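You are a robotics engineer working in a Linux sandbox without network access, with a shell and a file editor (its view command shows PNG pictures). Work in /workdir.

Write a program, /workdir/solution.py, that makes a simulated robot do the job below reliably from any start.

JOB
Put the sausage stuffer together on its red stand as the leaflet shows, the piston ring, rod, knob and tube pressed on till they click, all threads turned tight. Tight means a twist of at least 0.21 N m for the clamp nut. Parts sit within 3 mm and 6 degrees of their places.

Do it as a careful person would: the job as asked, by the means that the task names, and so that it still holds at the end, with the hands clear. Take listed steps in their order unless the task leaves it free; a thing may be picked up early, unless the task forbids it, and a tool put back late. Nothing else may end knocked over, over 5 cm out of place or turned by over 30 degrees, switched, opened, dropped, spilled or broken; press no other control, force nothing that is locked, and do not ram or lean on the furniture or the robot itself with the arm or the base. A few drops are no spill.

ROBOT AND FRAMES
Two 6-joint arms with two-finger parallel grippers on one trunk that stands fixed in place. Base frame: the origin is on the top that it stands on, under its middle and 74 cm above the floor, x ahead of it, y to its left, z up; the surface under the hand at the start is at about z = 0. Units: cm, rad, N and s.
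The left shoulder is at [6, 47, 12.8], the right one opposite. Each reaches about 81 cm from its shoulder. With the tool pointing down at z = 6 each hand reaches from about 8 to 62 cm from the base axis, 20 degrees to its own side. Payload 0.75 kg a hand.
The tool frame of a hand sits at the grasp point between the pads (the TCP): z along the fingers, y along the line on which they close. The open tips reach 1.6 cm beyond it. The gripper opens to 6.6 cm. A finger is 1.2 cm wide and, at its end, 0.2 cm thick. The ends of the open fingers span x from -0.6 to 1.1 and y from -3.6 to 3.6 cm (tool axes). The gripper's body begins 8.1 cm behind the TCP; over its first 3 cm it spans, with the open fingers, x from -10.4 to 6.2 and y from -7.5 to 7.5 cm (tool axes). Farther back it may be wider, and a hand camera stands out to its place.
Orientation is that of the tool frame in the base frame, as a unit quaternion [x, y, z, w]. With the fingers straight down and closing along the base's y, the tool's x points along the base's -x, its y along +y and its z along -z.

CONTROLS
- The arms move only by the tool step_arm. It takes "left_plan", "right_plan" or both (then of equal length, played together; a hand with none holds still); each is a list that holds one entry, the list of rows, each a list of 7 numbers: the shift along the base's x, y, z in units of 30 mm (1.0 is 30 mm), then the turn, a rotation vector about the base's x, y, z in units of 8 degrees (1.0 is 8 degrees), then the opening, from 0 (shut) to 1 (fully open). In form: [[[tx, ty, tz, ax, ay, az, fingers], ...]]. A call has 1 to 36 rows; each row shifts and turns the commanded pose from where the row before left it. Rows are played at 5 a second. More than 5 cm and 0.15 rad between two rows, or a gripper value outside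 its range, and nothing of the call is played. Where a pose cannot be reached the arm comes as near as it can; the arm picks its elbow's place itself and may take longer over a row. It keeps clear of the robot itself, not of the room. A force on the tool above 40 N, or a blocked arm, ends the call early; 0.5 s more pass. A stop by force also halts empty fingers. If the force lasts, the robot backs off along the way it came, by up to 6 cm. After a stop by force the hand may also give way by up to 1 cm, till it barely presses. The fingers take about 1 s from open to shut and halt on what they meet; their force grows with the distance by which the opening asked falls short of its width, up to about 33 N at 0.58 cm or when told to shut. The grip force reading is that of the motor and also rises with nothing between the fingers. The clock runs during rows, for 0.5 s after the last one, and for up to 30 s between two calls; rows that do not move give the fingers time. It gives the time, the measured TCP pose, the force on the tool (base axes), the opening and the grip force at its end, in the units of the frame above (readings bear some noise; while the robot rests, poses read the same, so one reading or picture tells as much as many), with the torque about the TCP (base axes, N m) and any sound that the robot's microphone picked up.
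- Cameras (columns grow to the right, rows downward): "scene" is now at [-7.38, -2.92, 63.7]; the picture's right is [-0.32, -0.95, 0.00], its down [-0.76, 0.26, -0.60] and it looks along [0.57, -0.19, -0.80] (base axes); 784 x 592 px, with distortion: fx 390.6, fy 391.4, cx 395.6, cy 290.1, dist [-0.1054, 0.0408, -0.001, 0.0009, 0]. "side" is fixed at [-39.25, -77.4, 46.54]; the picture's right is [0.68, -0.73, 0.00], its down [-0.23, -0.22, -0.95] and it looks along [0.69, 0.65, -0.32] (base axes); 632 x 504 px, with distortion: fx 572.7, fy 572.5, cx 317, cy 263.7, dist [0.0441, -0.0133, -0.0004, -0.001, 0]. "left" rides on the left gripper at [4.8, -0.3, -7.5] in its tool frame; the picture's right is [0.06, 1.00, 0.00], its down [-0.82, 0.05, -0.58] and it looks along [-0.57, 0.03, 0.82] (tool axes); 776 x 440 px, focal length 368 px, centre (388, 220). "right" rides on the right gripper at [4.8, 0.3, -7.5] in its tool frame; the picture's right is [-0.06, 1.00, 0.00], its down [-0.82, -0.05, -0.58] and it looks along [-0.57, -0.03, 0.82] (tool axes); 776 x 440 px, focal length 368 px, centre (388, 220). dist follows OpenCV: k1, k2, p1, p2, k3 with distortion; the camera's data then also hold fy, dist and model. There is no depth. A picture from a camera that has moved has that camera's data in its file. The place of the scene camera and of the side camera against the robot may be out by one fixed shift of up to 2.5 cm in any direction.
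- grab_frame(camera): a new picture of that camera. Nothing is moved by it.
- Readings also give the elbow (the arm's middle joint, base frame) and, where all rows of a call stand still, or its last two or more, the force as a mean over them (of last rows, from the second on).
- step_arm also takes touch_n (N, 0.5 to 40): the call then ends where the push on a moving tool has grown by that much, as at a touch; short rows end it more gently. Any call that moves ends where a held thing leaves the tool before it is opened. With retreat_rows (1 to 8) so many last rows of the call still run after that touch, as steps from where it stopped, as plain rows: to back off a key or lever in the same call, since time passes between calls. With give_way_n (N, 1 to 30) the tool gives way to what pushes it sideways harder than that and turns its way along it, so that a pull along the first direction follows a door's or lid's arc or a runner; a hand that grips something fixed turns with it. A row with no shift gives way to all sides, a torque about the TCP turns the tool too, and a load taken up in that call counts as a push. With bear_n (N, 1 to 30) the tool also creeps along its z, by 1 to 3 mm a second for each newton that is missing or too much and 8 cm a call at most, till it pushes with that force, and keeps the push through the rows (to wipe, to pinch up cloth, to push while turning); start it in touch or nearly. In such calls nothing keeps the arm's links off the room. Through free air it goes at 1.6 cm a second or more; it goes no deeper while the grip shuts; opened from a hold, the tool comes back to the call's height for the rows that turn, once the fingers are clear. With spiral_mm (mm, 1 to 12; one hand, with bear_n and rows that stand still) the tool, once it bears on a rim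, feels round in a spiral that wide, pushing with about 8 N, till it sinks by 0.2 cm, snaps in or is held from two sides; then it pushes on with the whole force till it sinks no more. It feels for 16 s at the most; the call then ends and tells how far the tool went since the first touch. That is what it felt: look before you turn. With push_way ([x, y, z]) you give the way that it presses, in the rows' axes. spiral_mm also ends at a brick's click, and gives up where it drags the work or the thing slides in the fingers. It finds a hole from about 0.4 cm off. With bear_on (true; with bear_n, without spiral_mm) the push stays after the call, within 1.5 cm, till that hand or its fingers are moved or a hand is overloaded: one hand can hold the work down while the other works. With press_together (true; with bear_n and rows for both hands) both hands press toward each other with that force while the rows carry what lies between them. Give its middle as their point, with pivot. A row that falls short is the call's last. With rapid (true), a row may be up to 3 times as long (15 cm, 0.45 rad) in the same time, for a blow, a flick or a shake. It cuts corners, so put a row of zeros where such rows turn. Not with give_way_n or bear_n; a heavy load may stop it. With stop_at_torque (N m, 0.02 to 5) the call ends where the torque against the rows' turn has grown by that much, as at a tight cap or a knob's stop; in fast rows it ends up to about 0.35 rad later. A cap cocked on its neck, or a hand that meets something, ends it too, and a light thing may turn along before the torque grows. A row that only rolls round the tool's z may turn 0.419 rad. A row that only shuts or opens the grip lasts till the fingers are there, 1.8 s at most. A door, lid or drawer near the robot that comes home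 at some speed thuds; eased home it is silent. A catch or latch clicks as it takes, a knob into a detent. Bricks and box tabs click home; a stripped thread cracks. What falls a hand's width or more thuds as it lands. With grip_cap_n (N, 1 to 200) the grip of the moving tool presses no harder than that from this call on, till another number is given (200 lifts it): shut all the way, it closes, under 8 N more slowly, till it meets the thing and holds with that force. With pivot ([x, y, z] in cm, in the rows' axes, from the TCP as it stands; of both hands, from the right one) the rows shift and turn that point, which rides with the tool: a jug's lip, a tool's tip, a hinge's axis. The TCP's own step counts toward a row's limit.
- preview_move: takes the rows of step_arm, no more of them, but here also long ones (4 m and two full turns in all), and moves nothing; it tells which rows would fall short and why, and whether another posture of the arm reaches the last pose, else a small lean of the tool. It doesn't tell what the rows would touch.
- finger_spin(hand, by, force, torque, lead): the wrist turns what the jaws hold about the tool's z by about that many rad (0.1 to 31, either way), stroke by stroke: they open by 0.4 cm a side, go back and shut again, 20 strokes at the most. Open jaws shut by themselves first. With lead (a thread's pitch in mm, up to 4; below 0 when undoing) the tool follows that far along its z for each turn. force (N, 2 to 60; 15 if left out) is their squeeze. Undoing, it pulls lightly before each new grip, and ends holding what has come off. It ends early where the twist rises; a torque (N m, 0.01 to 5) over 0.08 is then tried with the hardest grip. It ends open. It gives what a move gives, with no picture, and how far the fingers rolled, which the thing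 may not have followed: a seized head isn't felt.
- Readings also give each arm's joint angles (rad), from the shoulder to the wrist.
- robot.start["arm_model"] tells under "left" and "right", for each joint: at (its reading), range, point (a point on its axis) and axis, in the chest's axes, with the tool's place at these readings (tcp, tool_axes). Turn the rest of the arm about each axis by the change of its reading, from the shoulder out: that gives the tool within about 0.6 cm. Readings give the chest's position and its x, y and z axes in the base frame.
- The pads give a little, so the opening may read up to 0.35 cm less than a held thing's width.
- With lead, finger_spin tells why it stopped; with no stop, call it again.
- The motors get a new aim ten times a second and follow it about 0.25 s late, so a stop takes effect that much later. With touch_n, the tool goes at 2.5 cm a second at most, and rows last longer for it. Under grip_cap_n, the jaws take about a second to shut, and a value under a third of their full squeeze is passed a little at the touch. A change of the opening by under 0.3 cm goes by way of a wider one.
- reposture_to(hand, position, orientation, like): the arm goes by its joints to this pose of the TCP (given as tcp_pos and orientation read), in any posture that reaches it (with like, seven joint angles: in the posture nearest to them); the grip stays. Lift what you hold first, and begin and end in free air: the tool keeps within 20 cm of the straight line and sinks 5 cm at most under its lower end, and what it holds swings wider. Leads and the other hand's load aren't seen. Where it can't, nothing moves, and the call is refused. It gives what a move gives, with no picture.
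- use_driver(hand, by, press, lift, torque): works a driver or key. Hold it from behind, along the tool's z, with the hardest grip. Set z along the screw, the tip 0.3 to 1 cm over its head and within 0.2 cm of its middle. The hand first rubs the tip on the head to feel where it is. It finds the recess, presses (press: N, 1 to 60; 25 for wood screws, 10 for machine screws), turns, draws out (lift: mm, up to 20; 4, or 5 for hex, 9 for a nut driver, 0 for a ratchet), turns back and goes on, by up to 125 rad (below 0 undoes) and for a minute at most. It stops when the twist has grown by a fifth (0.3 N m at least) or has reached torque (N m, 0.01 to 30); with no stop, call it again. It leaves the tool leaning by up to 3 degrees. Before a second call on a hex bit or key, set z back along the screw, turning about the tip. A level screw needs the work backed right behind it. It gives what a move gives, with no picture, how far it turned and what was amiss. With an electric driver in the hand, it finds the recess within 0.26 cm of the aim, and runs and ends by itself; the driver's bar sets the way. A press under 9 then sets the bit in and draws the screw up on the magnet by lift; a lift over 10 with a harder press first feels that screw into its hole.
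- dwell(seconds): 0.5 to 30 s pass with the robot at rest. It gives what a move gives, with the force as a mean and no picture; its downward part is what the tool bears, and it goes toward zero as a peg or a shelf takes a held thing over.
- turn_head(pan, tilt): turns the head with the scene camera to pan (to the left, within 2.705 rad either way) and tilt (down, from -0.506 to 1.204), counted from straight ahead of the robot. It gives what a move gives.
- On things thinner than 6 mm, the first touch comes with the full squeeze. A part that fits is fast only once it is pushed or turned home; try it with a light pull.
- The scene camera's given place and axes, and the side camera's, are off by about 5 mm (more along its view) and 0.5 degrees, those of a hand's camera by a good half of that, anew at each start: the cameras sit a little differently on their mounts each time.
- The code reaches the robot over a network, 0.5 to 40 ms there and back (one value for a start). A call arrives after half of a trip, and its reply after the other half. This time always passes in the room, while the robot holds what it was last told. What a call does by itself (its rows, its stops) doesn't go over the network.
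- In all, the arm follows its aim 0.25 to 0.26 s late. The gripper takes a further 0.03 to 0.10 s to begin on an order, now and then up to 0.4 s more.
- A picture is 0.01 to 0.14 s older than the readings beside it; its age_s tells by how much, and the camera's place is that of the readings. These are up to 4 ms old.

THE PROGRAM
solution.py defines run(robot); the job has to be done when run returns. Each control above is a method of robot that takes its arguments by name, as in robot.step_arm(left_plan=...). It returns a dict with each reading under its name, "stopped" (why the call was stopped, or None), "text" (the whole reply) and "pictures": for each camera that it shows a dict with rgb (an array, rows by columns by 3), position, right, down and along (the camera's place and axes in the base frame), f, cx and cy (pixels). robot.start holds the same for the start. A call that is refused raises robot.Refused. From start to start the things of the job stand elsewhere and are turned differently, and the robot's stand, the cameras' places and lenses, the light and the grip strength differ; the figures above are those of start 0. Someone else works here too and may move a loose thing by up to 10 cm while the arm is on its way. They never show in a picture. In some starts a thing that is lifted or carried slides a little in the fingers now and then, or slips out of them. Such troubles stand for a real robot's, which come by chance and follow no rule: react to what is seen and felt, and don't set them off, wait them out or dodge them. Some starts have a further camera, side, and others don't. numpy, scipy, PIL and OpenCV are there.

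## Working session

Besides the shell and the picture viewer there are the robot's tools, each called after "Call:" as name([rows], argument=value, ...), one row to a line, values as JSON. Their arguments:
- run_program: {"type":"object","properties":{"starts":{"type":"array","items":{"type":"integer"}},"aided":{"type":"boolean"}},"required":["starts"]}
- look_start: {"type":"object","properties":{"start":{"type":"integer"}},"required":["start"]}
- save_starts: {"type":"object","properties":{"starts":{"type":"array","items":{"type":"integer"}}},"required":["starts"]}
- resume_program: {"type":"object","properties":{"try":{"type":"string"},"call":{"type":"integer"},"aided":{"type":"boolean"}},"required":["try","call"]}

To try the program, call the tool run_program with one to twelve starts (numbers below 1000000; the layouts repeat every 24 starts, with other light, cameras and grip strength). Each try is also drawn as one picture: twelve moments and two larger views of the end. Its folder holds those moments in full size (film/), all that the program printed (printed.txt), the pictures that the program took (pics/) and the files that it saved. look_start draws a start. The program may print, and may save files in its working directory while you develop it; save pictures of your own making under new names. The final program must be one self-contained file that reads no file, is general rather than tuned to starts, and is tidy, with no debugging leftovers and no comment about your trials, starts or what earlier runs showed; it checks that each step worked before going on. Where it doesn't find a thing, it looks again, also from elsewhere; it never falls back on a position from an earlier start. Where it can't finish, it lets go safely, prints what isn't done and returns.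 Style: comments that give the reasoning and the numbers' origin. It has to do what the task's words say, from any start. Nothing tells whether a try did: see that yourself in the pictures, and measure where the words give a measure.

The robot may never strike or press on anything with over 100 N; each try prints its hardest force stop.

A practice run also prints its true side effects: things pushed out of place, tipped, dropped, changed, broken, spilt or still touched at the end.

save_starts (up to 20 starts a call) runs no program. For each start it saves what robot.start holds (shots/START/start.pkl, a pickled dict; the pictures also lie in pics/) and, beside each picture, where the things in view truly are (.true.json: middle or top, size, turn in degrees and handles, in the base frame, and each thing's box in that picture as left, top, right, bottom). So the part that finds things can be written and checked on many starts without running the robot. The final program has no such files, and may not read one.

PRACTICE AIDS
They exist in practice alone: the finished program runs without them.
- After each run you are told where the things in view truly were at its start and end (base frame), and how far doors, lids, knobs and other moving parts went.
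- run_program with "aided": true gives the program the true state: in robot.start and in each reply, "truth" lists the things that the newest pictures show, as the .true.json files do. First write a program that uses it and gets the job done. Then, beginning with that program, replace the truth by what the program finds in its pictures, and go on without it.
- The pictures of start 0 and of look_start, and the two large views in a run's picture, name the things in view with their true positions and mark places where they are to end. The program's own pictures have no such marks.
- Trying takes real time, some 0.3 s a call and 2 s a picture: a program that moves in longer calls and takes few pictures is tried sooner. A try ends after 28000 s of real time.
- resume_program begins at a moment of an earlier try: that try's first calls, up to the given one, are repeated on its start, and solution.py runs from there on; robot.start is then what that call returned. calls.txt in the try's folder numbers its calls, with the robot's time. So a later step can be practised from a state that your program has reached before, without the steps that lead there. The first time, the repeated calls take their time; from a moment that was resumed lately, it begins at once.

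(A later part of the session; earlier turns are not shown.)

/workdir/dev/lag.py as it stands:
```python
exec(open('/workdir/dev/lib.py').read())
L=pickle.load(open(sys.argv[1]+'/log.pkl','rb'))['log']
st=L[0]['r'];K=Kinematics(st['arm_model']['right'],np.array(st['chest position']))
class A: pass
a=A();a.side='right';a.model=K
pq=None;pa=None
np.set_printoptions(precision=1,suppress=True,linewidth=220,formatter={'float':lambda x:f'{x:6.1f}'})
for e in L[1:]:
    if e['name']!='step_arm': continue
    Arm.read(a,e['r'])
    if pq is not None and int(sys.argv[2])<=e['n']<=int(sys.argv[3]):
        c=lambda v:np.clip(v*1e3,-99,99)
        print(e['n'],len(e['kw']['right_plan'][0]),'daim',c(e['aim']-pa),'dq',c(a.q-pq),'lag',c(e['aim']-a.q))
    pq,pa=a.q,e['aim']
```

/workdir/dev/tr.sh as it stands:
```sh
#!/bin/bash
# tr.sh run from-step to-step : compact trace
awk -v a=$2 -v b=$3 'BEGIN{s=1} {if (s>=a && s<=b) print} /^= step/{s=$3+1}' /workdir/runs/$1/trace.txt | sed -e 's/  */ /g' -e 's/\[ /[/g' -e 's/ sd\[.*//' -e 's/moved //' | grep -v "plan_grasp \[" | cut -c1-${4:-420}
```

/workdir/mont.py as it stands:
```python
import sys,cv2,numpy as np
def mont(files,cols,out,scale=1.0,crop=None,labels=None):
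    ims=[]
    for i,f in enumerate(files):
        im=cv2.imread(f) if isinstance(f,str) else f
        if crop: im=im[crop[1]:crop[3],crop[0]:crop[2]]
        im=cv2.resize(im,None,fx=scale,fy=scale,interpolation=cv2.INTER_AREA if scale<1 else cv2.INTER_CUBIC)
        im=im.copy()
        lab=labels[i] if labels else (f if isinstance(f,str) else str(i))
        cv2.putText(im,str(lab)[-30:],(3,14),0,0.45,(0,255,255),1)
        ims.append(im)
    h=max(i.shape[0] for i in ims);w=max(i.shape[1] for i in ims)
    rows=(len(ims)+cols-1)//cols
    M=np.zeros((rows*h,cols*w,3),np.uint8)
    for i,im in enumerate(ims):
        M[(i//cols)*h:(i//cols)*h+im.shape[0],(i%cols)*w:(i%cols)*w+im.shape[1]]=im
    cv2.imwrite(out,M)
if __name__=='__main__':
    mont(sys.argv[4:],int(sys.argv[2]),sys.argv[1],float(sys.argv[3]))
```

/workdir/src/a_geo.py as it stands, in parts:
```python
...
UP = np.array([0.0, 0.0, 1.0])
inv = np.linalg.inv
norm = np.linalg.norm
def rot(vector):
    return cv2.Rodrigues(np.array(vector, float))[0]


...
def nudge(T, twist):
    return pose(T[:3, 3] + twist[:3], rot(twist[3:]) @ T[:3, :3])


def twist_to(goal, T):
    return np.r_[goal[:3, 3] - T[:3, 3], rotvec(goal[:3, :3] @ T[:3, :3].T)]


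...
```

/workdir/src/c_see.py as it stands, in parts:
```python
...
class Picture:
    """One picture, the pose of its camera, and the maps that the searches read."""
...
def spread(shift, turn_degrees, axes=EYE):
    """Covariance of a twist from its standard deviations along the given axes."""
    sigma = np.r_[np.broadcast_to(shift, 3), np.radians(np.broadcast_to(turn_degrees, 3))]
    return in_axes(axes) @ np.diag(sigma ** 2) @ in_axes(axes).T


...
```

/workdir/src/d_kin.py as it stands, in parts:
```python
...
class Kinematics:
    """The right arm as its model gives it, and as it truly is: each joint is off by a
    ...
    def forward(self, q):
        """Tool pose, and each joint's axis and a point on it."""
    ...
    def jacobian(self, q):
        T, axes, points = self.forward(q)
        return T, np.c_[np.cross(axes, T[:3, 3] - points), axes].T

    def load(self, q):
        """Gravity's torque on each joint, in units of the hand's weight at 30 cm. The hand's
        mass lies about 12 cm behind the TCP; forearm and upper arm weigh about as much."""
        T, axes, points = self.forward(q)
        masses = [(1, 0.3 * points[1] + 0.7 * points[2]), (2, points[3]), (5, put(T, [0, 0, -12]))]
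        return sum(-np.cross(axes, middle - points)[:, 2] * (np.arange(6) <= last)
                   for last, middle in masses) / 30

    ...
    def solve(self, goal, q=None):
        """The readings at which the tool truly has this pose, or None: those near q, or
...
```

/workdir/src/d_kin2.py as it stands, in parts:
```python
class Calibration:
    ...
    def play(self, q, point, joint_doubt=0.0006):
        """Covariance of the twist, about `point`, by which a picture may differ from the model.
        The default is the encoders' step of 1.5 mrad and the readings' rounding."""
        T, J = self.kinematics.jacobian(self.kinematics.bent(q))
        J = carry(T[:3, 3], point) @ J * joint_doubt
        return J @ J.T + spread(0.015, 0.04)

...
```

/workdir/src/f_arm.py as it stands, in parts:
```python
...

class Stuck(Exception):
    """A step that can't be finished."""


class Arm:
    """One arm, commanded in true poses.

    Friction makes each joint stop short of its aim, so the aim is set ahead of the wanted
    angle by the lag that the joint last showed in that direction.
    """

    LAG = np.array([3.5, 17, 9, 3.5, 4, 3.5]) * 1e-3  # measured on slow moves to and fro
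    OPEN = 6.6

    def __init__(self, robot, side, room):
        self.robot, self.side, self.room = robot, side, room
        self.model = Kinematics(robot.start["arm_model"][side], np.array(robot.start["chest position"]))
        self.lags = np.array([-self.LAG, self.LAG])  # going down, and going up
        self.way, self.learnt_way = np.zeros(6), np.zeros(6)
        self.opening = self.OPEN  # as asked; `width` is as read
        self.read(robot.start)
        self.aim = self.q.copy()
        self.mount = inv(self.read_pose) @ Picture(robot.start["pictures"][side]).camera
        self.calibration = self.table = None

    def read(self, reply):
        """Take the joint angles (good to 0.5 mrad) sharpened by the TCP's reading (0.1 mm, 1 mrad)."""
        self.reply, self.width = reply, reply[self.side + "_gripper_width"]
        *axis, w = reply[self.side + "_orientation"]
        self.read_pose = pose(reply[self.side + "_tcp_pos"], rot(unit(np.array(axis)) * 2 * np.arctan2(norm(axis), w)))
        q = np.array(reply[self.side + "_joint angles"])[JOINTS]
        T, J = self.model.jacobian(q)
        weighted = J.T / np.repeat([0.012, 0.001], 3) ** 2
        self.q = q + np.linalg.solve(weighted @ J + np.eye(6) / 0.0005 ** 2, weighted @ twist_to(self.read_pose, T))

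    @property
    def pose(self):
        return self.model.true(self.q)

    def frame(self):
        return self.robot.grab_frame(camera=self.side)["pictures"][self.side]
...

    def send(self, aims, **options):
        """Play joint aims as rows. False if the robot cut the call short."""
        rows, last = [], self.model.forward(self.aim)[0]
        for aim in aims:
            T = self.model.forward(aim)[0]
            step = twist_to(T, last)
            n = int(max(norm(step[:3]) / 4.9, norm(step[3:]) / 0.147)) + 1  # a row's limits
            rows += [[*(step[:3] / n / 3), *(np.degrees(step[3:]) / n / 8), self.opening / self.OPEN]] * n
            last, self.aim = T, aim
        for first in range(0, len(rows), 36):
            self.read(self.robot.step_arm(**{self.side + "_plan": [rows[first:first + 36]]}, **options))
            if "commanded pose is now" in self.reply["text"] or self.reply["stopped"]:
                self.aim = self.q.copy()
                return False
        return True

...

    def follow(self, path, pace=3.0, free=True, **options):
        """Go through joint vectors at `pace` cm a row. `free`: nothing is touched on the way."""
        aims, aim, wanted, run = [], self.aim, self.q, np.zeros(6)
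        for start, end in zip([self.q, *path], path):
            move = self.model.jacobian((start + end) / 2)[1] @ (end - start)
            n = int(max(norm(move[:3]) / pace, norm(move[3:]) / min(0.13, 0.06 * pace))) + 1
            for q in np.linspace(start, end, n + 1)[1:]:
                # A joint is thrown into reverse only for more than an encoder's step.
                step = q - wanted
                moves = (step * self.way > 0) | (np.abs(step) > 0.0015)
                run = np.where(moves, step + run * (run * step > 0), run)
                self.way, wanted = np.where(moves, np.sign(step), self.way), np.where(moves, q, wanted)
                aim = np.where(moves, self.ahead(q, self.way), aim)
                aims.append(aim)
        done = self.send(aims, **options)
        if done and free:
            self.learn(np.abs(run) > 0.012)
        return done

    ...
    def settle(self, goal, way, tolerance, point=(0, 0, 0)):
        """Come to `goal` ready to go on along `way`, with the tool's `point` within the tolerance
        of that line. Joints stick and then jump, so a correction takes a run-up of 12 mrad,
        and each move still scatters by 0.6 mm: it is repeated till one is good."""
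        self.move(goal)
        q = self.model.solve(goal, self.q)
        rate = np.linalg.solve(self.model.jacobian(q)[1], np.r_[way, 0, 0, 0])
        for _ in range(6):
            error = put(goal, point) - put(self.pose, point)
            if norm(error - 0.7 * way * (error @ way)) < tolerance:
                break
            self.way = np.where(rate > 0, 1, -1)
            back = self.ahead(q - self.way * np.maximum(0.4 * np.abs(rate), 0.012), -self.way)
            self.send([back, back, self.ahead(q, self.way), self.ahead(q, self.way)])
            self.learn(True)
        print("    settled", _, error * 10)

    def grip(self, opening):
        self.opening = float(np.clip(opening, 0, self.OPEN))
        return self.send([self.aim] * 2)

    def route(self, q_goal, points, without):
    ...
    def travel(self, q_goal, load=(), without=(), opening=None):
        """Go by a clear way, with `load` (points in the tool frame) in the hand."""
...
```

View /workdir/start0/pics/000_scene.png

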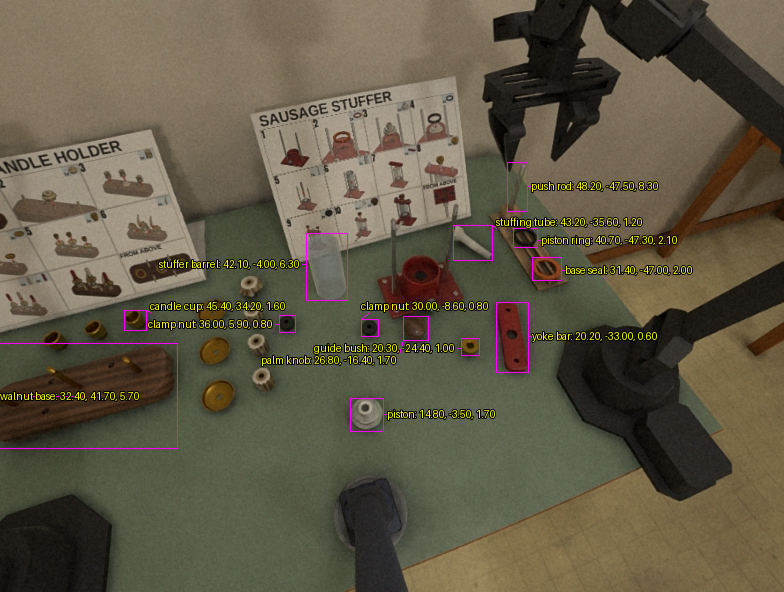

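```bash
cd /workdir; cat > dev/lagfit.py <<'EOF'
exec(open('/workdir/dev/lib.py').read())
class A: pass
def data(run):
    L=pickle.load(open(run+'/log.pkl','rb'))['log']
    st=L[0]['r'];K=Kinematics(st['arm_model']['right'],np.array(st['chest position']))
    a=A();a.side='right';a.model=K
    Arm.read(a,st); pq=a.q; C=K.forward(pq)[0]; out=[];seg=0
    for e in L[1:]:
        if e['name']=='grab_frame': continue
        Arm.read(a,e['r'])
        if e['name']!='step_arm': C=K.forward(a.q)[0];seg+=1;pq=a.q;continue
        rows=np.array(e['kw']['right_plan'][0]); aims=[];q=pq
        def ik(T,q):
            for _ in range(8):
                F,J=K.jacobian(q);q=q+np.linalg.solve(J,twist_to(T,F))
            return q
        aims=[ik(C,pq)]
        for r in rows:
            C=nudge(C,np.r_[r[:3]*3,np.radians(r[3:6]*8)]);aims.append(ik(C,aims[-1]))
        if 'commanded pose is now' in e['r']['text'] or e['r']['stopped'] or len(e['kw'])>1:
            C=K.forward(a.q)[0];seg+=1;pq=a.q;continue
        aims=np.array(aims);d=np.diff(aims,axis=0)
        run_=np.zeros(6)
        for s in d: run_=np.where(np.abs(s)>1e-4,s+run_*(run_*s>0),run_)
        out.append(dict(n=e['n'],seg=seg,q=a.q,aim=aims[-1],run=run_,dq=a.q-pq,load=K.load(a.q),J=K.jacobian(a.q)[1],T=K.forward(a.q)[0],F=np.array(e['r']['right_force']),w=a.width,last=d[np.abs(d).max(1)>1e-4][-1] if (np.abs(d).max(1)>1e-4).any() else np.zeros(6)))
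        pq=a.q
    return out
if __name__=='__main__':
  for run in sys.argv[1:]:
    D=[d for d in data('runs/'+run) if d['seg']==0 and abs(d['F'][2])<9]
    X=[];Y=[];JJ=[]
    for d in D:
        Ji=inv(d['J']);G=np.c_[Ji[:,:3],Ji[:,3:]@d['T'][:3,:3]]
        for j in range(6):
            if abs(d['run'][j])>np.array([.02,.06,.04,.02,.02,.02])[j] and abs(d['dq'][j])>0.006:
                w=np.sign(d['run'][j]);e=np.eye(6)[j]
                X.append(np.r_[G[j],e*w,(e*w*abs(d['load'][j]))[[1,2,4]],(e*d['load'][j])[[1,2,4]]]);Y.append(d['aim'][j]-d['q'][j]);JJ.append(j)
    X,Y,JJ=map(np.array,(X,Y,JJ));W=np.ones(len(Y))
    for _ in range(5):
        x=np.linalg.solve(X.T@(X*W[:,None])+1e-7*np.eye(X.shape[1]),X.T@(W*Y));r=Y-X@x;W=1/(1+(r/.003)**2)
    print(run,len(Y),'off',x[:3],x[3:6]*1e3,'band',x[6:12]*1e3,'b',x[12:15]*1e3,'sag',x[15:]*1e3)
    print('   rms',np.array([1.48*np.median(np.abs(r[JJ==j])) for j in range(6)])*1e3, np.array([np.std(r[JJ==j]) for j in range(6)])*1e3,'load range',np.min([d['load'] for d in D],0),np.max([d['load'] for d in D],0))
EOF
python dev/lagfit.py 014_start0 014_start9 014_start3 010_start0 010_start9 009_start22 009_start6; ls runs/012_start0
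```

```text
014_start0 236 off [ 0.14  0.09 -0.28] [8.07 9.4  0.27] band [ 2.01 10.11 13.56  2.47  4.63  2.04] b [  3.74  -3.06 -17.72] sag [ -7.94  -2.75 -39.39]
   rms [3.33 1.91 4.23 2.17 4.42 3.39] [3.02 2.69 3.97 2.77 4.13 4.38] load range [ 0.   -0.18  1.17 -0.09 -0.04 -0.  ] [0.   3.49 1.75 0.11 0.11 0.  ]
014_start9 129 off [ 0.07  0.17 -0.3 ] [ 8.15  9.57 -2.72] band [1.32 9.03 0.94 2.5  6.   2.15] b [ 3.46  6.02 -1.31] sag [ -8.46  -2.69 -10.04]
   rms [2.04 2.59 6.43 4.29 4.65 5.77] [5.78 2.52 6.13 3.6  4.81 7.81] load range [ 0.    0.02  1.24 -0.09 -0.04 -0.  ] [0.   3.36 1.75 0.12 0.11 0.  ]
014_start3 67 off [ 0.12  0.06 -0.41] [ 2.24 14.27 -2.49] band [ 2.97  9.32 -8.62  5.71  9.07  6.21] b [   5.91   11.51 -101.27] sag [ -8.45  -4.64 -39.42]
   rms [2.06 3.67 5.35 1.68 3.59 1.29] [2.36 4.46 5.58 1.87 2.79 2.03] load range [ 0.   -0.16  1.3  -0.09 -0.04 -0.  ] [0.   2.48 1.74 0.11 0.11 0.  ]
010_start0 137 off [ 0.07 -0.01 -0.34] [10.02 11.4  -0.96] band [ 2.77  6.29 22.72  2.38  4.08  2.88] b [ 4.96 -9.53 11.47] sag [-6.01 -6.61  9.35]
   rms [2.9  1.71 2.38 3.63 4.02 4.45] [2.92 1.84 3.23 3.39 3.5  4.72] load range [ 0.   -0.16  1.25 -0.09 -0.04 -0.  ] [0.   3.08 1.74 0.11 0.11 0.  ]
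010_start9 80 off [ 0.16  0.1  -0.35] [ 7.42 11.2   1.67] band [ 0.93  7.05 34.02  2.35  7.79  3.87] b [  3.9  -13.74  36.69] sag [-7.87 -3.64 25.27]
   rms [1.61 3.73 2.22 1.61 2.79 2.12] [3.59 3.27 4.86 1.76 3.63 2.93] load range [ 0.    0.05  1.29 -0.09 -0.03 -0.  ] [0.   3.36 1.74 0.06 0.11 0.  ]
009_start22 56 off [ 0.07 -0.01 -0.31] [ 8.35 10.91 -1.19] band [ 2.74  8.5  -2.47  3.63  3.55  4.64] b [ 6.02  7.41 16.03] sag [ -9.45  -4.47 -52.59]
   rms [4.35 0.97 3.02 1.58 0.95 4.26] [3.2  2.84 3.99 2.24 2.71 4.97] load range [ 0.   -0.17  1.48 -0.09 -0.04 -0.  ] [0.   2.48 1.74 0.11 0.11 0.  ]
009_start6 43 off [ 0.14  0.26 -0.26] [ 3.34  9.55 -0.09] band [  2.31  29.97 -45.78   5.95   3.08   8.02] b [-9.92 33.37 70.74] sag [ -6.29   2.2  -63.32]
   rms [1.02 1.44 0.91 1.82 2.12 2.21] [3.82 1.36 3.08 1.28 4.74 2.69] load range [ 0.    0.34  1.55 -0.09 -0.02 -0.  ] [0.   2.56 1.75 0.12 0.11 0.  ]
calls.txt
film
film.png
log.pkl
pics
printed.txt
solution.py
trace.txt
```

```bash
cd /workdir; cat > dev/lagkf.py <<'EOF'
__name__='x'
exec(open('/workdir/dev/lagfit.py').read())
runs='014_start0 014_start9 014_start3 010_start0 010_start9 009_start22 009_start6 012_start0 012_start9'.split()
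DD=[[d for d in data('runs/'+r) if d['seg']==0] for r in runs]
pickle.dump(DD,open('/workdir/dev/lagdata.pkl','wb'))
print([len(d) for d in DD])
EOF
python dev/lagkf.py
cat > dev/lagkf2.py <<'EOF'
import pickle,numpy as np
from scipy.optimize import minimize
np.set_printoptions(precision=2,suppress=True,linewidth=200)
DD=pickle.load(open('/workdir/dev/lagdata.pkl','rb'))
for D in DD:
    for d in D:
        Ji=np.linalg.inv(d['J']);d['G']=np.c_[Ji[:,:3],Ji[:,3:]@d['T'][:3,:3]]*1e3
        d['ok']=(np.abs(d['run'])>np.array([.012,.045,.025,.012,.015,.012]))&(np.abs(d['dq'])>0.005)&(abs(d['F'][2])<9)
def go(p,show=False):
    band=p[:6];b=np.r_[0,p[6],p[7],0,0,0];s=np.r_[0,p[8],p[9],0,0,0];sb,se,R,L=np.exp(p[10:14]);nll=0;res=[]
    for D in DD:
        x=np.zeros(18);x[:6]=p[14:20]*[.1,.1,.1,.001,.001,.001];P=np.diag(np.r_[[.1]*3,[.004]*3,[sb]*6,[se]*6]**2)
        for d in D:
            k=np.exp(-np.abs(d['dq'])/L);k=np.r_[np.ones(6),k,k];x=x*k;P=P*np.outer(k,k)+np.diag((1-k*k)*np.r_[[0]*6,[sb]*6,[se]*6]**2)
            w=np.sign(d['run']);ok=d['ok']
            if not ok.any(): continue
            H=np.c_[d['G'],np.eye(6),np.diag(w)][ok]
            r=((d['aim']-d['q'])*1e3-w*(band+b*np.abs(d['load']))-s*d['load'])[ok]-H@x
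            S=H@P@H.T+R*R*np.eye(len(r));z=r/np.sqrt(np.diag(S))
            nll+=(2.5*np.log(1+z*z/4)+.5*np.log(np.diag(S))).sum()
            S+=np.diag(np.diag(S)*np.maximum(z*z/4-1,0))
            K=P@H.T@np.linalg.inv(S);x=x+K@r;P=P-K@H@P
            e=np.full(6,np.nan);e[ok]=r;res.append(np.r_[e,np.abs(d['dq']).max()])
    if show:
        res=np.array(res)
        for lo,hi in (0,.06),(.06,.3),(.3,9):
            m=(res[:,6]>lo)&(res[:,6]<=hi);print(lo,hi,m.sum(),np.sqrt(np.nanmean(res[m,:6]**2,0)),1.48*np.nanmedian(np.abs(res[m,:6]),0))
    return nll
p=np.r_[2.5,9,9,2.5,4.5,2.5,4,0,-8,-3.5,np.log([2.5,2,1.5,.5]),1,1,-3,8,10,0]
print(go(p,True))
o=minimize(go,p,method='L-BFGS-B',options=dict(maxiter=40));p=o.x;print(o.fun,p[:10],np.exp(p[10:14]),p[14:]);go(p,True)
EOF
time python dev/lagkf2.py
```

```text
[137, 67, 17, 98, 47, 10, 10, 126, 128]
0 0.06 205 [3.99 3.99 4.49 3.36 4.28 5.1 ] [4.18 4.51 4.26 2.69 4.46 4.85]
0.06 0.3 68 [3.45 3.18 3.93 3.66 4.3  5.76] [3.07 3.2  4.   4.11 4.4  3.28]
0.3 9 101 [4.87 3.56 5.51 3.62 5.35 6.33] [4.2  3.56 5.29 3.5  4.86 5.5 ]
2407.233279834278
2287.853430558935 [ 1.87  9.67  8.16  3.05  5.06  4.27  3.65  0.38 -8.12 -3.73] [2.17 0.9  2.89 0.66] [ 1.15  0.92 -3.78  7.29 11.93 -1.67]
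0 0.06 205 [3.94 3.96 4.23 2.89 4.03 4.73] [4.18 4.39 3.72 3.28 3.72 4.23]
0.06 0.3 68 [3.47 3.05 4.09 3.52 4.2  4.9 ] [2.93 2.96 4.53 2.64 5.01 6.21]
0.3 9 101 [4.63 3.51 5.5  3.58 5.08 5.6 ] [4.3  3.06 5.56 3.53 5.15 5.49]
real	0m36.769s
user	0m40.685s
sys	0m0.061s
```

```bash
cd /workdir; cat dev/exp_arm.py; python dev/lag.py runs/012_start0 25 75
```

```text
def run(robot):
    job = Job(robot); arm = job.arm
    T = shifted(22, -25, 30) @ downward(30)
    arm.follow([arm.model.solve(T)]); arm.send([arm.aim])
    q0, T0 = arm.q, arm.pose
    def go(tag, rows):
        arm.read(robot.step_arm(right_plan=[[list(map(float, r)) + [1] for r in rows]]))
        print("    " + tag, np.round((arm.q - q0) * 1e3, 1), np.round(twist_to(arm.pose, T0) * [10, 10, 10, 1e3, 1e3, 1e3], 1))
    Z = np.zeros(6); B = np.array([0.3, -0.2, 0.4, 0.2, 0.1, 0.3])
    for k in range(8): go("same", [B, Z, -B, Z])
    for k in range(12): go("inc", [B, Z, -B + [0.004, 0, 0, 0, 0, 0], Z])
    B = np.array([0, 0, 0.6, 0, 0, 0])
    for k in range(8): go("z", [B, Z, -B / 3, -B / 3, -B / 3, Z])
    for k in range(8): go("big", [B * 2, B * 2, B * 2, Z, -B * 2, -B * 2, -B, -B, Z])
25 4 daim [   2.3   -0.3    1.3   -1.7   -0.2    2.6] dq [   6.9   -5.0    7.4   -6.1   -3.6    6.7] lag [  -2.3  -14.1    6.1   -3.4   -4.6   -7.9]
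26 4 daim [  -2.5    3.2   -3.8    2.6    2.4   -2.1] dq [  -6.9    6.5   -7.0    5.6    6.1   -5.6] lag [   2.1  -17.4    9.3   -6.3   -8.4   -4.5]
27 4 daim [   2.3   -1.4    1.1   -1.3   -1.9    1.8] dq [  -1.4    0.3    1.2    1.0    0.5   -8.3] lag [   5.9  -19.1    9.2   -8.5  -10.9    5.6]
28 1 daim [   7.9   -8.3   40.6   -1.9  -35.9   19.5] dq [   4.9  -12.0   42.6   -3.0  -39.6   11.7] lag [   8.8  -15.4    7.3   -7.5   -7.2   13.4]
29 2 daim [   0.0   -5.7   37.2    0.0  -30.7    0.0] dq [  -0.3   -5.0   36.7   -0.2  -30.0    5.6] lag [   9.2  -16.1    7.8   -7.3   -7.9    7.8]
30 2 daim [  -0.0   42.9  -99.0    0.0   92.3  -11.9] dq [   4.5   13.4  -99.0   -2.7   80.4   -0.1] lag [   4.7   13.5  -13.0   -4.6    4.0   -4.0]
31 8 daim [  25.5   99.0  -99.0  -99.0   74.8   99.0] dq [  31.1   99.0  -99.0  -99.0   73.1   99.0] lag [  -0.9    7.9  -14.1    2.2    5.7   10.9]
32 2 daim [ -14.5  -77.6   99.0   23.8  -99.0   40.3] dq [  -5.0  -39.2   99.0   10.7  -99.0   47.1] lag [ -10.4  -30.5    8.4   15.3   -7.6    4.1]
33 4 daim [   4.6  -11.7    1.7   10.3   -1.4   -6.9] dq [  -4.1  -13.2    5.6   14.6   -4.2   -3.5] lag [  -1.7  -29.0    4.5   10.9   -4.9    0.7]
34 4 daim [  -0.8    1.5   -3.9   -4.4    2.7   -3.4] dq [  -5.1   -2.5    1.6   -0.8   -2.9   -9.0] lag [   2.6  -25.1   -0.9    7.3    0.8    6.3]
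35 4 daim [   3.0    2.8   -3.8   -2.5    4.0    3.9] dq [   6.0   10.6  -15.8   -4.1   15.2    2.3] lag [  -0.3  -32.9   11.0    8.9  -10.5    7.9]
36 4 daim [  -1.2   -4.7    7.2    0.3   -6.7    2.3] dq [  -2.3   -6.3   12.5   -1.9  -12.7    6.9] lag [   0.8  -31.4    5.8   11.2   -4.4    3.3]
37 4 daim [   0.5   -0.3   -1.5    1.7    2.2   -2.5] dq [   1.7  -12.5   13.4    5.8   -6.4   -2.0] lag [  -0.4  -19.2   -9.2    7.1    4.2    2.7]
38 4 daim [  -0.7    8.4  -10.9   -2.4    6.7   -1.2] dq [  -3.3   17.0  -20.9   -1.8   16.0   -2.2] lag [   2.1  -27.8    0.8    6.6   -5.1    3.7]
39 4 daim [   1.5   -3.5    3.7   -1.1   -4.5    0.4] dq [   4.7   -6.8    7.1   -3.8   -7.0    4.2] lag [  -1.1  -24.6   -2.6    9.3   -2.6   -0.1]
40 4 daim [  -2.5    1.8   -1.8    2.3    0.6   -3.7] dq [  -2.5    4.8   -4.8    0.4    5.4   -7.1] lag [  -1.1  -27.6    0.3   11.2   -7.4    3.3]
41 7 daim [   0.0  -13.0   51.2    3.7  -39.4   15.4] dq [   1.4  -11.8   46.7    6.8  -36.4   14.2] lag [  -2.5  -28.8    4.8    8.1  -10.4    4.5]
42 8 daim [   0.0  -11.3   51.7    0.0  -39.4   14.8] dq [   3.5  -11.1   55.1   -0.3  -46.1   20.9] lag [  -5.9  -29.0    1.3    8.4   -3.7   -1.7]
43 2 daim [  -4.6   64.6  -99.0  -15.6   99.0  -47.1] dq [  -3.4   26.4  -99.0   -8.0   98.2  -43.7] lag [  -7.1    9.2  -19.4    0.8    7.6   -5.0]
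44 4 daim [   4.6  -44.5   48.2   13.3  -31.8   15.3] dq [  -0.1   -7.9   28.6    7.2  -23.0   13.8] lag [  -2.5  -27.4    0.2    6.9   -1.2   -3.4]
45 4 daim [  -1.4    1.4   -1.1   -3.7    2.5   -1.8] dq [   0.6    8.0  -10.1   -9.4   10.5   -7.2] lag [  -4.5  -33.9    9.2   12.6   -9.2    1.9]
46 4 daim [  -1.4   -4.6    6.3    4.0   -5.6    3.8] dq [  -1.5   -4.8    5.3    7.0   -5.0   -0.2] lag [  -4.4  -33.6   10.1    9.6   -9.8    5.9]
47 4 daim [  -0.4   -1.2    2.5   -0.9   -2.1    3.9] dq [   0.7   -2.3    5.1   -3.9   -6.6    9.1] lag [  -5.4  -32.6    7.6   12.7   -5.2    0.6]
48 4 daim [  -0.8    0.4   -1.0    1.8    2.5   -2.5] dq [  -3.6   -2.0    3.5    4.0    0.6   -5.0] lag [  -2.6  -30.2    3.1   10.5   -3.3    3.0]
49 4 daim [   1.7    1.8   -3.5   -1.0    2.1    0.9] dq [   1.5    5.0   -8.1    0.5    4.4    2.9] lag [  -2.5  -33.4    7.7    9.0   -5.6    1.1]
50 3 daim [   0.6  -12.7   51.3    1.0  -37.0   12.0] dq [   1.7  -15.6   54.0    2.5  -37.2   12.2] lag [  -3.6  -30.5    5.0    7.6   -5.4    0.9]
51 3 daim [   0.0   -7.0   44.6    0.0  -35.2   12.5] dq [  -0.0   -6.5   39.5    2.0  -30.9   13.1] lag [  -3.6  -31.0   10.2    5.6   -9.8    0.4]
52 2 daim [   0.0   62.1  -99.0  -15.6   96.6  -35.7] dq [   0.8   23.3  -99.0  -15.4   76.4  -27.9] lag [  -4.4    7.8  -19.7    5.3   10.3   -7.4]
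53 4 daim [  -0.0  -42.0   44.7   13.3  -23.4    4.5] dq [  -2.0   -4.8   23.5   10.9  -13.9   -4.4] lag [  -2.4  -29.3    1.5    7.7    0.8    1.6]
54 4 daim [   0.3    1.1   -8.6   -1.9    4.1    5.6] dq [   2.8   -3.0   -3.8   -5.6    2.9    5.2] lag [  -4.9  -25.2   -3.3   11.5    2.0    2.0]
55 4 daim [  -1.7    2.9   -3.4    2.6    0.8    0.3] dq [  -3.2    7.8   -8.1    1.5    5.5    2.1] lag [  -3.5  -30.1    1.4   12.6   -2.7    0.1]
56 4 daim [   0.5   -2.6    2.3    1.6   -3.0   -1.2] dq [   1.2   -0.0   -6.6    3.7    4.3   -2.0] lag [  -4.2  -32.7   10.3   10.5   -9.9    0.9]
57 4 daim [  -0.4   -2.6    6.9   -1.0   -6.0    0.2] dq [   1.1   -5.7   11.3    3.2   -9.1    2.0] lag [  -5.6  -29.5    5.9    6.3   -6.8   -0.9]
58 4 daim [  -1.1    1.4   -1.0   -3.2    0.4   -1.2] dq [  -2.4   -0.2    5.8   -7.1   -5.3   -5.2] lag [  -4.3  -27.8   -0.9   10.2   -1.2    3.1]
59 1 daim [   0.6   -9.3   44.0    4.1  -32.0   15.5] dq [   2.3   -8.9   40.5    2.1  -29.5   13.8] lag [  -6.0  -28.2    2.7   12.3   -3.7    4.7]
60 2 daim [   0.0   -9.2   47.8    1.8  -35.7   15.3] dq [  -0.3  -12.7   52.2    5.0  -38.1   21.2] lag [  -5.6  -24.7   -1.7    9.1   -1.3   -1.2]
61 2 daim [   0.0   64.6  -99.0  -17.4   99.0  -44.4] dq [  -0.4   25.7  -99.0  -12.3   89.7  -32.8] lag [  -5.3   14.1  -26.3    3.9   14.3  -12.8]
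62 8 daim [ -59.2  -99.0   99.0   99.0   99.0  -99.0] dq [ -69.5  -99.0   99.0   99.0   99.0  -99.0] lag [   5.1  -24.4   17.1   -2.0   -1.2   -4.0]
63 3 daim [  17.0  -27.5   99.0  -23.4  -99.0   20.3] dq [  14.3  -30.6   99.0  -18.8  -99.0    6.2] lag [   7.8  -21.3   14.4   -6.6  -11.5   10.2]
64 4 daim [  -2.9    3.0    1.1    0.0    2.8  -11.5] dq [   1.9    8.5   -5.1    2.1    6.4   -0.0] lag [   3.1  -26.9   20.6   -8.7  -15.0   -1.3]
65 4 daim [  -1.9   -5.5    6.2    5.2   -3.6    2.6] dq [  -0.0  -12.0   15.1    4.3   -9.7    0.6] lag [   1.2  -20.4   11.8   -7.8   -8.9    0.7]
66 4 daim [  -1.3    4.5   -6.2    0.6    4.3    1.4] dq [   1.4    5.1   -6.5    2.7    3.8   11.3] lag [  -1.5  -20.9   12.1   -9.9   -8.4   -9.2]
67 4 daim [  -2.3    1.0   -1.7   -1.3    1.6   -6.5] dq [  -6.6    0.2   -1.3   -3.5    2.0  -15.5] lag [   2.9  -20.2   11.7   -7.7   -8.9   -0.1]
68 4 daim [   2.4    0.8   -0.7    1.1    0.2    4.4] dq [   2.8    4.6   -2.1    3.0   -0.3    3.9] lag [   2.5  -24.0   13.1   -9.6   -8.4    0.4]
69 4 daim [   0.4   -2.4    0.7   -1.0    0.4    1.7] dq [   1.9   -2.0    2.7   -5.0   -4.7    2.6] lag [   1.0  -24.4   11.1   -5.5   -3.3   -0.5]
70 4 daim [  -0.9   -1.0   -1.1    2.5    3.7   -0.2] dq [   0.5   -1.5   -0.5    0.8    4.6    0.1] lag [  -0.5  -23.9   10.5   -3.8   -4.3   -0.8]
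71 7 daim [  -1.8   -6.7   39.3   14.7  -33.1   -0.3] dq [  -1.6  -11.8   42.1    9.2  -35.0   -0.3] lag [  -0.7  -18.8    7.7    1.7   -2.4   -0.8]
72 8 daim [  -0.0   -5.6   36.4  -11.9  -31.6   -0.1] dq [  -4.3  -10.1   35.9   -5.0  -27.9   -5.1] lag [   3.6  -14.3    8.2   -5.2   -6.1    4.2]
73 2 daim [   2.8   54.7  -99.0    0.0   91.3   11.6] dq [   4.4   27.4  -99.0   -3.1   82.1   12.4] lag [   2.0   13.0  -12.2   -2.1    3.1    3.4]
74 4 daim [  -2.8  -42.3   51.4   -0.0  -27.7  -11.5] dq [  -5.3  -12.7   35.0    8.7  -21.2  -12.3] lag [   4.4  -16.5    4.2  -10.8   -3.5    4.1]
75 4 daim [   4.9    7.3   -4.0   -6.9    2.6    5.0] dq [  15.5    5.8    0.1  -13.9   -0.5   21.3] lag [  -6.2  -15.0    0.0   -3.8   -0.4  -12.2]
```

```bash
cd /workdir; grep "= step" runs/014_start0/trace.txt; dev/tr.sh 014_start3 2 2 260 | tail -22; dev/tr.sh 014_start0 9 9 330 | tail -32
```

```text
= step 1 survey done at call 20 cpu10
= step 2 do_seal done at call 42 cpu11
= step 3 do_piston done at call 59 cpu13
= step 4 do_ring done at call 80 cpu14
= step 5 do_rod done at call 98 cpu15
= step 6 do_barrel done at call 120 cpu16
= step 7 do_yoke done at call 146 cpu17
= step 8 do_bush done at call 168 cpu18
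= step 9 do_nut done at call 199 cpu20
= step 10 do_nut done at call 238 cpu21
= step 11 do_knob done at call 269 cpu22
= step 12 do_tube done at call 301 cpu24
 #30 t48.8 step r31 p[31.41, -36.28, 21.17] F[9.6, 4.4, 4.2] w0.17 g0.0 heard: thud | stopped in row 15 (right hand): the held thing left the tool; the commanded pose is now the measured one
 #31 pic truth [('seal', [-7.71, -7.81, 0.3], 180)]
 fit measure_held seal share 0.10 mm[0.15 -0.44 -0.97] deg[0.11 -0.11 0.12] at[-4.55 -16.05 19.38] axis[-0.09 0.03]
 fit sight_stand stand share 0.81 mm[-0.14 0.44 0.28] deg[0.04 0.01 -0.04] at[-0.01 0.04 0.03] axis[0.01 -0.04]
 #32 t51.6 step r14 p[34.26, -27.78, 13.44] F[-10.5, -7.8, 5.7] w0.0 g26.0 stops so far: 1, the hardest at 62 N | stopped in row 11 (right hand): the force on the tool passed its limit at 62 N (the readings are from after the stop); the commanded pose is now t
 #33 t52.5 step r5 p[34.18, -27.74, 13.43] F[-0.1, 0.2, 1.0] w0.0 g25.7 stops so far: 2, the hardest at 62 N | stopped in row 2 (right hand): the force on the tool passed its limit at 46 N (the readings are from after the stop); the commanded pose is now the m
 #34 t53.4 step r5 p[34.14, -27.82, 13.46] F[0.2, 0.0, 0.2] w0.0 g26.0 stops so far: 3, the hardest at 62 N | stopped in row 2 (right hand): the force on the tool passed its limit at 46 N (the readings are from after the stop); the commanded pose is now the me
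 #35 t54.3 step r5 p[34.12, -27.87, 13.46] F[-0.6, -1.1, -1.6] w0.0 g26.3 stops so far: 4, the hardest at 62 N | stopped in row 2 (right hand): the force on the tool passed its limit at 45 N (the readings are from after the stop); the commanded pose is now the
 #36 t55.2 step r5 p[34.12, -27.99, 13.45] F[-1.1, 0.5, 1.9] w0.0 g25.9 stops so far: 5, the hardest at 62 N | stopped in row 2 (right hand): the force on the tool passed its limit at 47 N (the readings are from after the stop); the commanded pose is now the m
 #37 t56.1 step r5 p[34.1, -28.03, 13.45] F[-2.3, -2.2, -1.2] w0.0 g26.0 stops so far: 6, the hardest at 62 N | stopped in row 2 (right hand): the force on the tool passed its limit at 49 N (the readings are from after the stop); the commanded pose is now the 
 #38 t57.0 step r5 p[34.07, -28.06, 13.49] F[-0.5, -0.5, -1.3] w0.0 g26.4 stops so far: 7, the hardest at 62 N | stopped in row 2 (right hand): the force on the tool passed its limit at 45 N (the readings are from after the stop); the commanded pose is now the
 settled 5 [17.01 79.35 -48.61]
 #39 t58.4 step r25 p[34.05, -28.06, 13.49] F[-3.5, -2.5, -3.3] w0.0 g25.9 stops so far: 8, the hardest at 62 N | stopped in row 5 (right hand): the force on the tool passed its limit at 40 N (the readings are from after the stop); the commanded pose is now th
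 height [-6.86 -4.43 7.12]
> let_go [6.6] cpu11
 #40 t60.1 step r2 p[34.05, -28.03, 13.48] F[1.8, 1.3, 1.9] w6.61 g0.1 stops so far: 8, the hardest at 62 N
 #41 t61.6 step r5 p[34.32, -27.85, 17.37] F[2.3, 1.5, -7.0] w6.61 g0.0 stops so far: 8, the hardest at 62 N
 #42 pic truth [('seal', [-7.71, -7.81, 0.3], 180)]
> check ['seal'] cpu11
 fit sight_stand stand share 0.92 mm[-0.55 -0.07 0.77] deg[0.07 0.1 -0.09] at[-0.06 -0.01 0.08] axis[0.1 -0.07]
 fit check seal share 0.39 mm[-0.96 -2.16 -0.33] deg[-0.04 0.02 0. ] at[-0.14 -0.23 4.64] axis[0.12 -0.03]
= step 2 do_seal done at call 42 cpu11
 settled 4 [-0.24 0.27 0.17]
 #183 t266.2 step r2 p[35.8, -26.33, 22.67] F[9.7, 9.5, 7.5] w2.76 g33.4 
 height [0.04 -0.02 1.92]
 #184 pic truth [('nut', [-0.44, -5.29, 21.5], 3), ('nut', [-0.34, 26.81, 0.8], 0)]
 fit measure_held nut share 0.77 mm[-0.63 -0.33 0.72] deg[-0.54 0.99 -0.03] at[-0.06 -5.56 20.74] axis[0.79 0.49]
 fit sight_stand stand share 0.87 mm[-0.46 -0.46 -0.22] deg[-0.07 0.08 0.04] at[-0.04 -0.05 -0.02] axis[0.08 0.08]
 #185 t328.7 fing r0 {'hand': 'right', 'by': 6.28, 'torque': 0.3, 'lead': 1.25} p[35.92, -26.42, 22.03] F[4.9, 5.0, 4.7] w6.6 g0.1 fingers rolled: 4.014 | strokes: 4
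 height [0.15 0.16 1.37]
 #186 pic truth [('nut', [-0.44, -5.29, 20.3], 0), ('nut', [-0.34, 26.81, 0.8], 0)]
 #187 t360.4 fing r0 {'hand': 'right', 'by': 6.28, 'torque': 0.3, 'lead': 1.25} p[35.72, -26.4, 21.9] F[3.4, 3.3, 1.0] w2.92 g12.5 fingers rolled: 0.052 | strokes: 3 | stopped: the arm has no room for the strokes
 height [-0.01 0.01 1.24]
 #188 pic truth [('nut', [-0.44, -5.29, 20.3], 0), ('nut', [-0.34, 26.81, 0.8], 0)]
 #189 t409.6 fing r0 {'hand': 'right', 'by': 25, 'torque': 0.3, 'lead': 1.25} p[35.72, -26.44, 21.93] F[2.0, 2.4, 2.4] w2.92 g12.6 fingers rolled: 1.763 | strokes: 5 | stopped: the arm has no room for the strokes
 height [0. -0.02 1.27]
 #190 pic truth [('nut', [-0.44, -5.29, 20.3], 0), ('nut', [-0.34, 26.81, 0.8], 0)]
 #191 t440.3 fing r0 {'hand': 'right', 'by': 31, 'torque': 0.3, 'lead': 1.25} p[35.71, -26.57, 21.93] F[3.0, 2.4, 4.1] w2.89 g12.0 fingers rolled: 0.75 | strokes: 3 | stopped: the arm has no room for the strokes
 height [0.08 -0.12 1.26]
 #192 pic truth [('nut', [-0.44, -5.29, 20.3], 0), ('nut', [-0.34, 26.81, 0.8], 0)]
 #193 t470.1 fing r0 {'hand': 'right', 'by': 31, 'torque': 0.3, 'lead': 1.25} p[35.59, -26.59, 22.02] F[5.0, 3.1, 5.1] w2.92 g12.5 fingers rolled: 0.593 | strokes: 3 | stopped: the arm has no room for the strokes
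 height [0.04 -0.21 1.35]
 #194 pic truth [('nut', [-0.44, -5.29, 20.3], 0), ('nut', [-0.34, 26.81, 0.8], 0)]
 #195 t550.8 fing r0 {'hand': 'right', 'by': 31, 'torque': 0.3, 'lead': 1.25} p[35.9, -26.33, 21.89] F[2.1, 0.2, 0.0] w6.6 g0.0 fingers rolled: 8.779 | strokes: 5
 height [-0.02 0.16 1.21]
 #196 pic truth [('nut', [-0.44, -5.29, 20.1], 0), ('nut', [-0.34, 26.81, 0.8], 0)]
> let_go [3.8, 5] cpu20
 #197 t552.2 step r2 p[35.97, -26.29, 21.89] F[2.6, 1.6, 0.7] w3.8 g0.0 
 #198 t553.9 step r6 p[36.35, -26.35, 27.26] F[-11.4, -6.7, -8.8] w3.8 g0.1 
 #199 pic truth [('nut', [-0.44, -5.29, 20.1], 0), ('nut', [-0.34, 26.81, 0.8], 0)]
> check ['nut 1'] cpu20
 fit sight_stand stand share 0.85 mm[-0.5 -0.32 -0.59] deg[-0.02 0.11 -0.02] at[-0.05 -0.03 -0.06] axis[0.11 0.02]
 fit check nut share 0.85 mm[0.81 0.46 6.76] deg[-0.2 0.13 0. ] at[0.07 -5.39 19.42] axis[0.23 0.22]
= step 9 do_nut done at call 199 cpu20
```

```bash
cd /workdir; python - <<'EOF'
import re
s=open('src/f_arm.py').read()
a=s.index('class Stuck'); b=s.index('    def read(self, reply)')
s=s[:a]+'''class Stuck(Exception):
    """An attempt that can't be finished."""


class Dropped(Stuck):
    """The part has left the fingers."""


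class Bumped(Stuck):
    """The robot ended a move at its force limit."""


class Arm:
    """One arm, commanded in true poses.

    Friction and sag make each joint stop short of its aim, so the aim is set ahead of the
    wanted angle. What this model misses is followed, from move to move, by a Kalman filter.
    """

    # In rad, fitted to some hundred moves: friction, its growth with the load, and the sag.
    FRICTION = np.array([2, 9.5, 8.5, 3, 5, 4]) * 1e-3
    FRICTION_BY_LOAD = np.array([0, 3.7, 0, 0, 0, 0]) * 1e-3
    SAG_BY_LOAD = np.array([0, -8, -3.7, 0, 0, 0]) * 1e-3
    SCATTER = 0.003
    OPEN = 6.6

    def __init__(self, robot, side, room):
        self.robot, self.side, self.room = robot, side, room
        self.model = Kinematics(robot.start["arm_model"][side], np.array(robot.start["chest position"]))
        self.opening = self.OPEN  # as asked; `width` is as read
        self.way = np.zeros(6)  # the direction in which each joint last moved
        self.read(robot.start)
        self.start_over()
        self.mount = inv(self.read_pose) @ Picture(robot.start["pictures"][side]).camera
        self.calibration = self.table = None

    def start_over(self):
        """The robot's commanded pose is the measured one, give or take some millimetres."""
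        self.aim, self.miss, self.miss_doubt = self.q.copy(), np.zeros(6), spread(0.2, 0.4)

'''+s[b:]
a=s.index('    def send(self'); b=s.index('    def follow(self')
s=s[:a]+'''    def play(self, twists, **options):
        """Play twists of the commanded pose as rows. False if the stop that was asked for came."""
        rows = [[*(t[:3] / 3), *(np.degrees(t[3:]) / 8), self.opening / self.OPEN] for t in twists]
        for first in range(0, len(rows), 36):
            self.read(self.robot.step_arm(**{self.side + "_plan": [rows[first:first + 36]]}, **options))
            why = self.reply["stopped"]
            if why or "commanded pose is now" in self.reply["text"]:
                self.start_over()
            if why and "left the tool" in why:
                raise Dropped("a part slipped out of the fingers")
            if why and ("passed its limit" in why or not options):
                raise Bumped("the arm ran into something")
            if why:
                return False
        return True

    def send(self, aims, **options):
        """Go through joint aims, one to a row where a row's limits (5 cm, 0.15 rad) allow."""
        twists, last = [], self.model.forward(self.aim)[0]
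        for aim in aims:
            T = self.model.forward(aim)[0]
            step = twist_to(T, last)
            n = int(max(norm(step[:3]) / 4.9, norm(step[3:]) / 0.147)) + 1
            twists += [step / n] * n
            last, self.aim = T, aim
        return self.play(twists, **options)

    def to_joints(self, q):
        """Matrix from `miss` (a shift along the base's axes, a turn about the tool's) to joint angles."""
        T, J = self.model.jacobian(q)
        G = inv(J)
        return np.c_[G[:, :3], G[:, 3:] @ T[:3, :3]]

    def ahead(self, q, way):
        """The aim at which joints that move in these directions come to rest at q."""
        load = self.model.load(q)
        friction = self.FRICTION + self.FRICTION_BY_LOAD * np.abs(load)
        return q + way * friction + self.SAG_BY_LOAD * load + self.to_joints(q) @ self.miss

    def learn(self, moved, travel):
        """Update `miss` from the joints that have just moved freely. It drifts by about
        3 mrad a joint for each radian of travel."""
        G = self.to_joints(self.q)
        self.miss_doubt += inv(G) @ np.diag(0.003 ** 2 * (travel + 0.05)) @ inv(G).T
        H, error = G[moved], np.clip(self.aim - self.ahead(self.q, self.way), -0.015, 0.015)[moved]
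        gain = self.miss_doubt @ H.T @ inv(H @ self.miss_doubt @ H.T + self.SCATTER ** 2 * np.eye(len(H)))
        self.miss += gain @ error
        self.miss_doubt -= gain @ H @ self.miss_doubt

'''+s[b:]
s=s.replace('''        aims, aim, wanted, run = [], self.aim, self.q, np.zeros(6)
''','''        aims, aim, first, wanted, run = [], self.aim, self.q, self.q, np.zeros(6)
''').replace("self.learn(np.abs(run) > 0.012)","self.learn(np.abs(run) > 0.012, np.abs(self.q - first))").replace("self.learn(True)","self.learn(self.way != 0, np.zeros(6))")
s=s.replace('''    def grip(self, opening):
        self.opening = float(np.clip(opening, 0, self.OPEN))
        return self.send([self.aim] * 2)
''','''    def grip(self, opening, **options):
        self.opening = float(np.clip(opening, 0, self.OPEN))
        self.send([self.aim], **options)

    def roll(self, angle, step, sink=0.0, **options):
        """Turn the last joint alone, `step` rad a row, while the tool goes on by `sink` cm."""
        n = int(abs(angle) / step) + 1
        T = self.model.forward(self.aim)[0]
        axis = T[:3, :3] @ rot(-self.miss[3:]) @ UP
        self.aim = self.aim + np.linalg.solve(self.model.jacobian(self.aim)[1], np.r_[axis * sink, 0, 0, 0])
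        self.aim[5] += angle
        self.miss[3:] = rot(-angle * UP) @ self.miss[3:] if False else self.miss[3:]
        self.way[5] = np.sign(angle)
        return self.play([np.r_[axis * sink, axis * angle] / n] * n, **options)
''')
open('src/f_arm.py','w').write(s)
EOF
python - <<'EOF'
exec(open('/workdir/dev/lib.py').read())
L=pickle.load(open('/workdir/runs/014_start0/log.pkl','rb'))['log']
st=L[0]['r'];K=Kinematics(st['arm_model']['right'],np.array(st['chest position']))
np.set_printoptions(precision=4)
print(K.limits,K.axes,K.tool,K.points,sep='\n')
print(L[30]['r'].keys()); print(repr(L[187]['r']['stopped']))
L=pickle.load(open('/workdir/runs/014_start3/log.pkl','rb'))['log']
print(repr(L[30]['r']['stopped']),repr(L[32]['r']['stopped']));print(L[30]['r']['text'])
EOF
dev/tr.sh 014_start3 2 2 200 | head -16
```

```text
[[-3.0543  3.0543]
 [-1.8151  1.2217]
 [ 0.0349  3.1067]
 [-3.0543  3.0543]
 [-1.8326  2.1991]
 [-3.0543  3.0543]]
[[ 0.      0.      1.    ]
 [-0.585   0.811   0.    ]
 [-0.585   0.811   0.    ]
 [ 0.7486  0.5399  0.3848]
 [-0.5846  0.8113 -0.0012]
 [-0.0052 -0.0053 -1.    ]]
[[ -1.      -0.0019  -0.0045  27.64  ]
 [ -0.0018   1.      -0.0053 -31.45  ]
 [  0.0045  -0.0053  -1.      34.94  ]
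 [  0.       0.       0.       1.    ]]
[[  5.99 -47.03   7.99]
 [  5.99 -47.03  12.79]
 [  5.28 -47.54  43.37]
 [ 20.25 -36.74  51.06]
 [ 27.74 -31.34  54.91]
 [ 27.68 -31.4   44.44]]
dict_keys(['stopped', 'text', 't', 'left_tcp_pos', 'left_orientation', 'left_force', 'left_ft_torque', 'left_gripper_width', 'left_finger_force', 'left_joint angles', 'left_elbow', 'right_tcp_pos', 'right_orientation', 'right_force', 'right_ft_torque', 'right_gripper_width', 'right_finger_force', 'right_joint angles', 'right_elbow', "right joints allow a turn about the tool's z of", 'chest position', 'chest axes', 'head pan, tilt', 'truth'])
'the arm has no room for the strokes'
'stopped in row 15 (right hand): the held thing left the tool; the commanded pose is now the measured one' 'stopped in row 11 (right hand): the force on the tool passed its limit at 62 N (the readings are from after the stop); the commanded pose is now the measured one'
t: 48.8
left_tcp_pos: [39.71, 47.08, 30.67]
left_orientation: [0.0, 1.0, 0.0, -0.006]
left_force: [-0.6, 0.0, -1.0]
left_ft_torque: [-0.02, -0.03, 0.0]
left_gripper_width: 6.61
left_finger_force: 0.0
left_joint angles: [-0.003, -0.033, 0.0, 1.347, 0.0, 1.841, -0.003]
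left_elbow: [10.89, 46.99, 43.02]
right_tcp_pos: [31.41, -36.28, 21.17]
right_orientation: [-0.267, 0.964, 0.017, -0.005]
right_force: [9.6, 4.4, 4.2]
right_ft_torque: [-0.12, 0.34, 0.03]
right_gripper_width: 0.17
right_finger_force: 0.0
right_joint angles: [0.375, -0.269, 0.0, 1.911, 0.035, 1.506, -0.169]
right_elbow: [3.9, -47.79, 43.29]
right joints allow a turn about the tool's z of: [3.142, -2.793]
chest position: [-0.0, -0.01, 12.79]
chest axes: [[1.0, 0.0, 0.0], [0.0, 1.0, 0.0], [0.0, 0.0, 1.0]]
head pan, tilt: [-0.213, 0.927]
heard: thud
stopped in row 15 (right hand): the held thing left the tool; the commanded pose is now the measured one
> pick ['seal'] cpu10
< plan_grasp (15, 0)
 #21 t37.6 step r15 p[21.71, -44.24, 6.46] F[-0.1, 1.7, 5.7] w6.61 g0.0 
 #22 pic truth [('seal', [-13.81, -23.41, 2.0], 0)]
 fit confirm seal share 0.85 mm[0.72 1.02 1.36] deg[0.21 -0.75 0. ] at[-14.18 -23.57 1.76] axis[-0.76 -0.16]
 #23 t38.6 step r2 p[21.68, -43.97, 4.59] F[-2.5, -1.0, 7.0] w6.61 g0.1 
 #24 t39.9 step r4 p[21.77, -43.91, 4.55] F[-1.1, -0.9, 6.9] w6.61 g0.1 
 #25 t41.3 step r4 p[22.0, -43.98, 4.39] F[-0.8, -1.5, 7.5] w6.61 g0.1 
 settled 2 [-0.96 -0.45 -0.28]
 #26 t42.2 step r2 p[21.92, -44.04, 3.45] F[-1.2, 0.8, 7.0] w6.61 g0.1 
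 at grasp [-0.15 0.14 0.53]
 #27 t43.3 step r2 p[21.89, -44.07, 3.36] F[-3.8, 0.0, 9.0] w5.74 g32.5 
 #28 t44.6 step r4 p[22.06, -43.99, 5.98] F[2.6, -1.0, -9.0] w5.74 g32.7 
> bring [4.5, 6.6] cpu10
 #29 pic truth [('seal', [-13.61, -23.31, 4.5], 0)]
 fit measure_held seal share 0.70 mm[0.22 0.19 -0.9 ] deg[0.02 -1.32 -0.06] at[-13.97 -23.53 4.26] axis[-2.24 -0.54]
```

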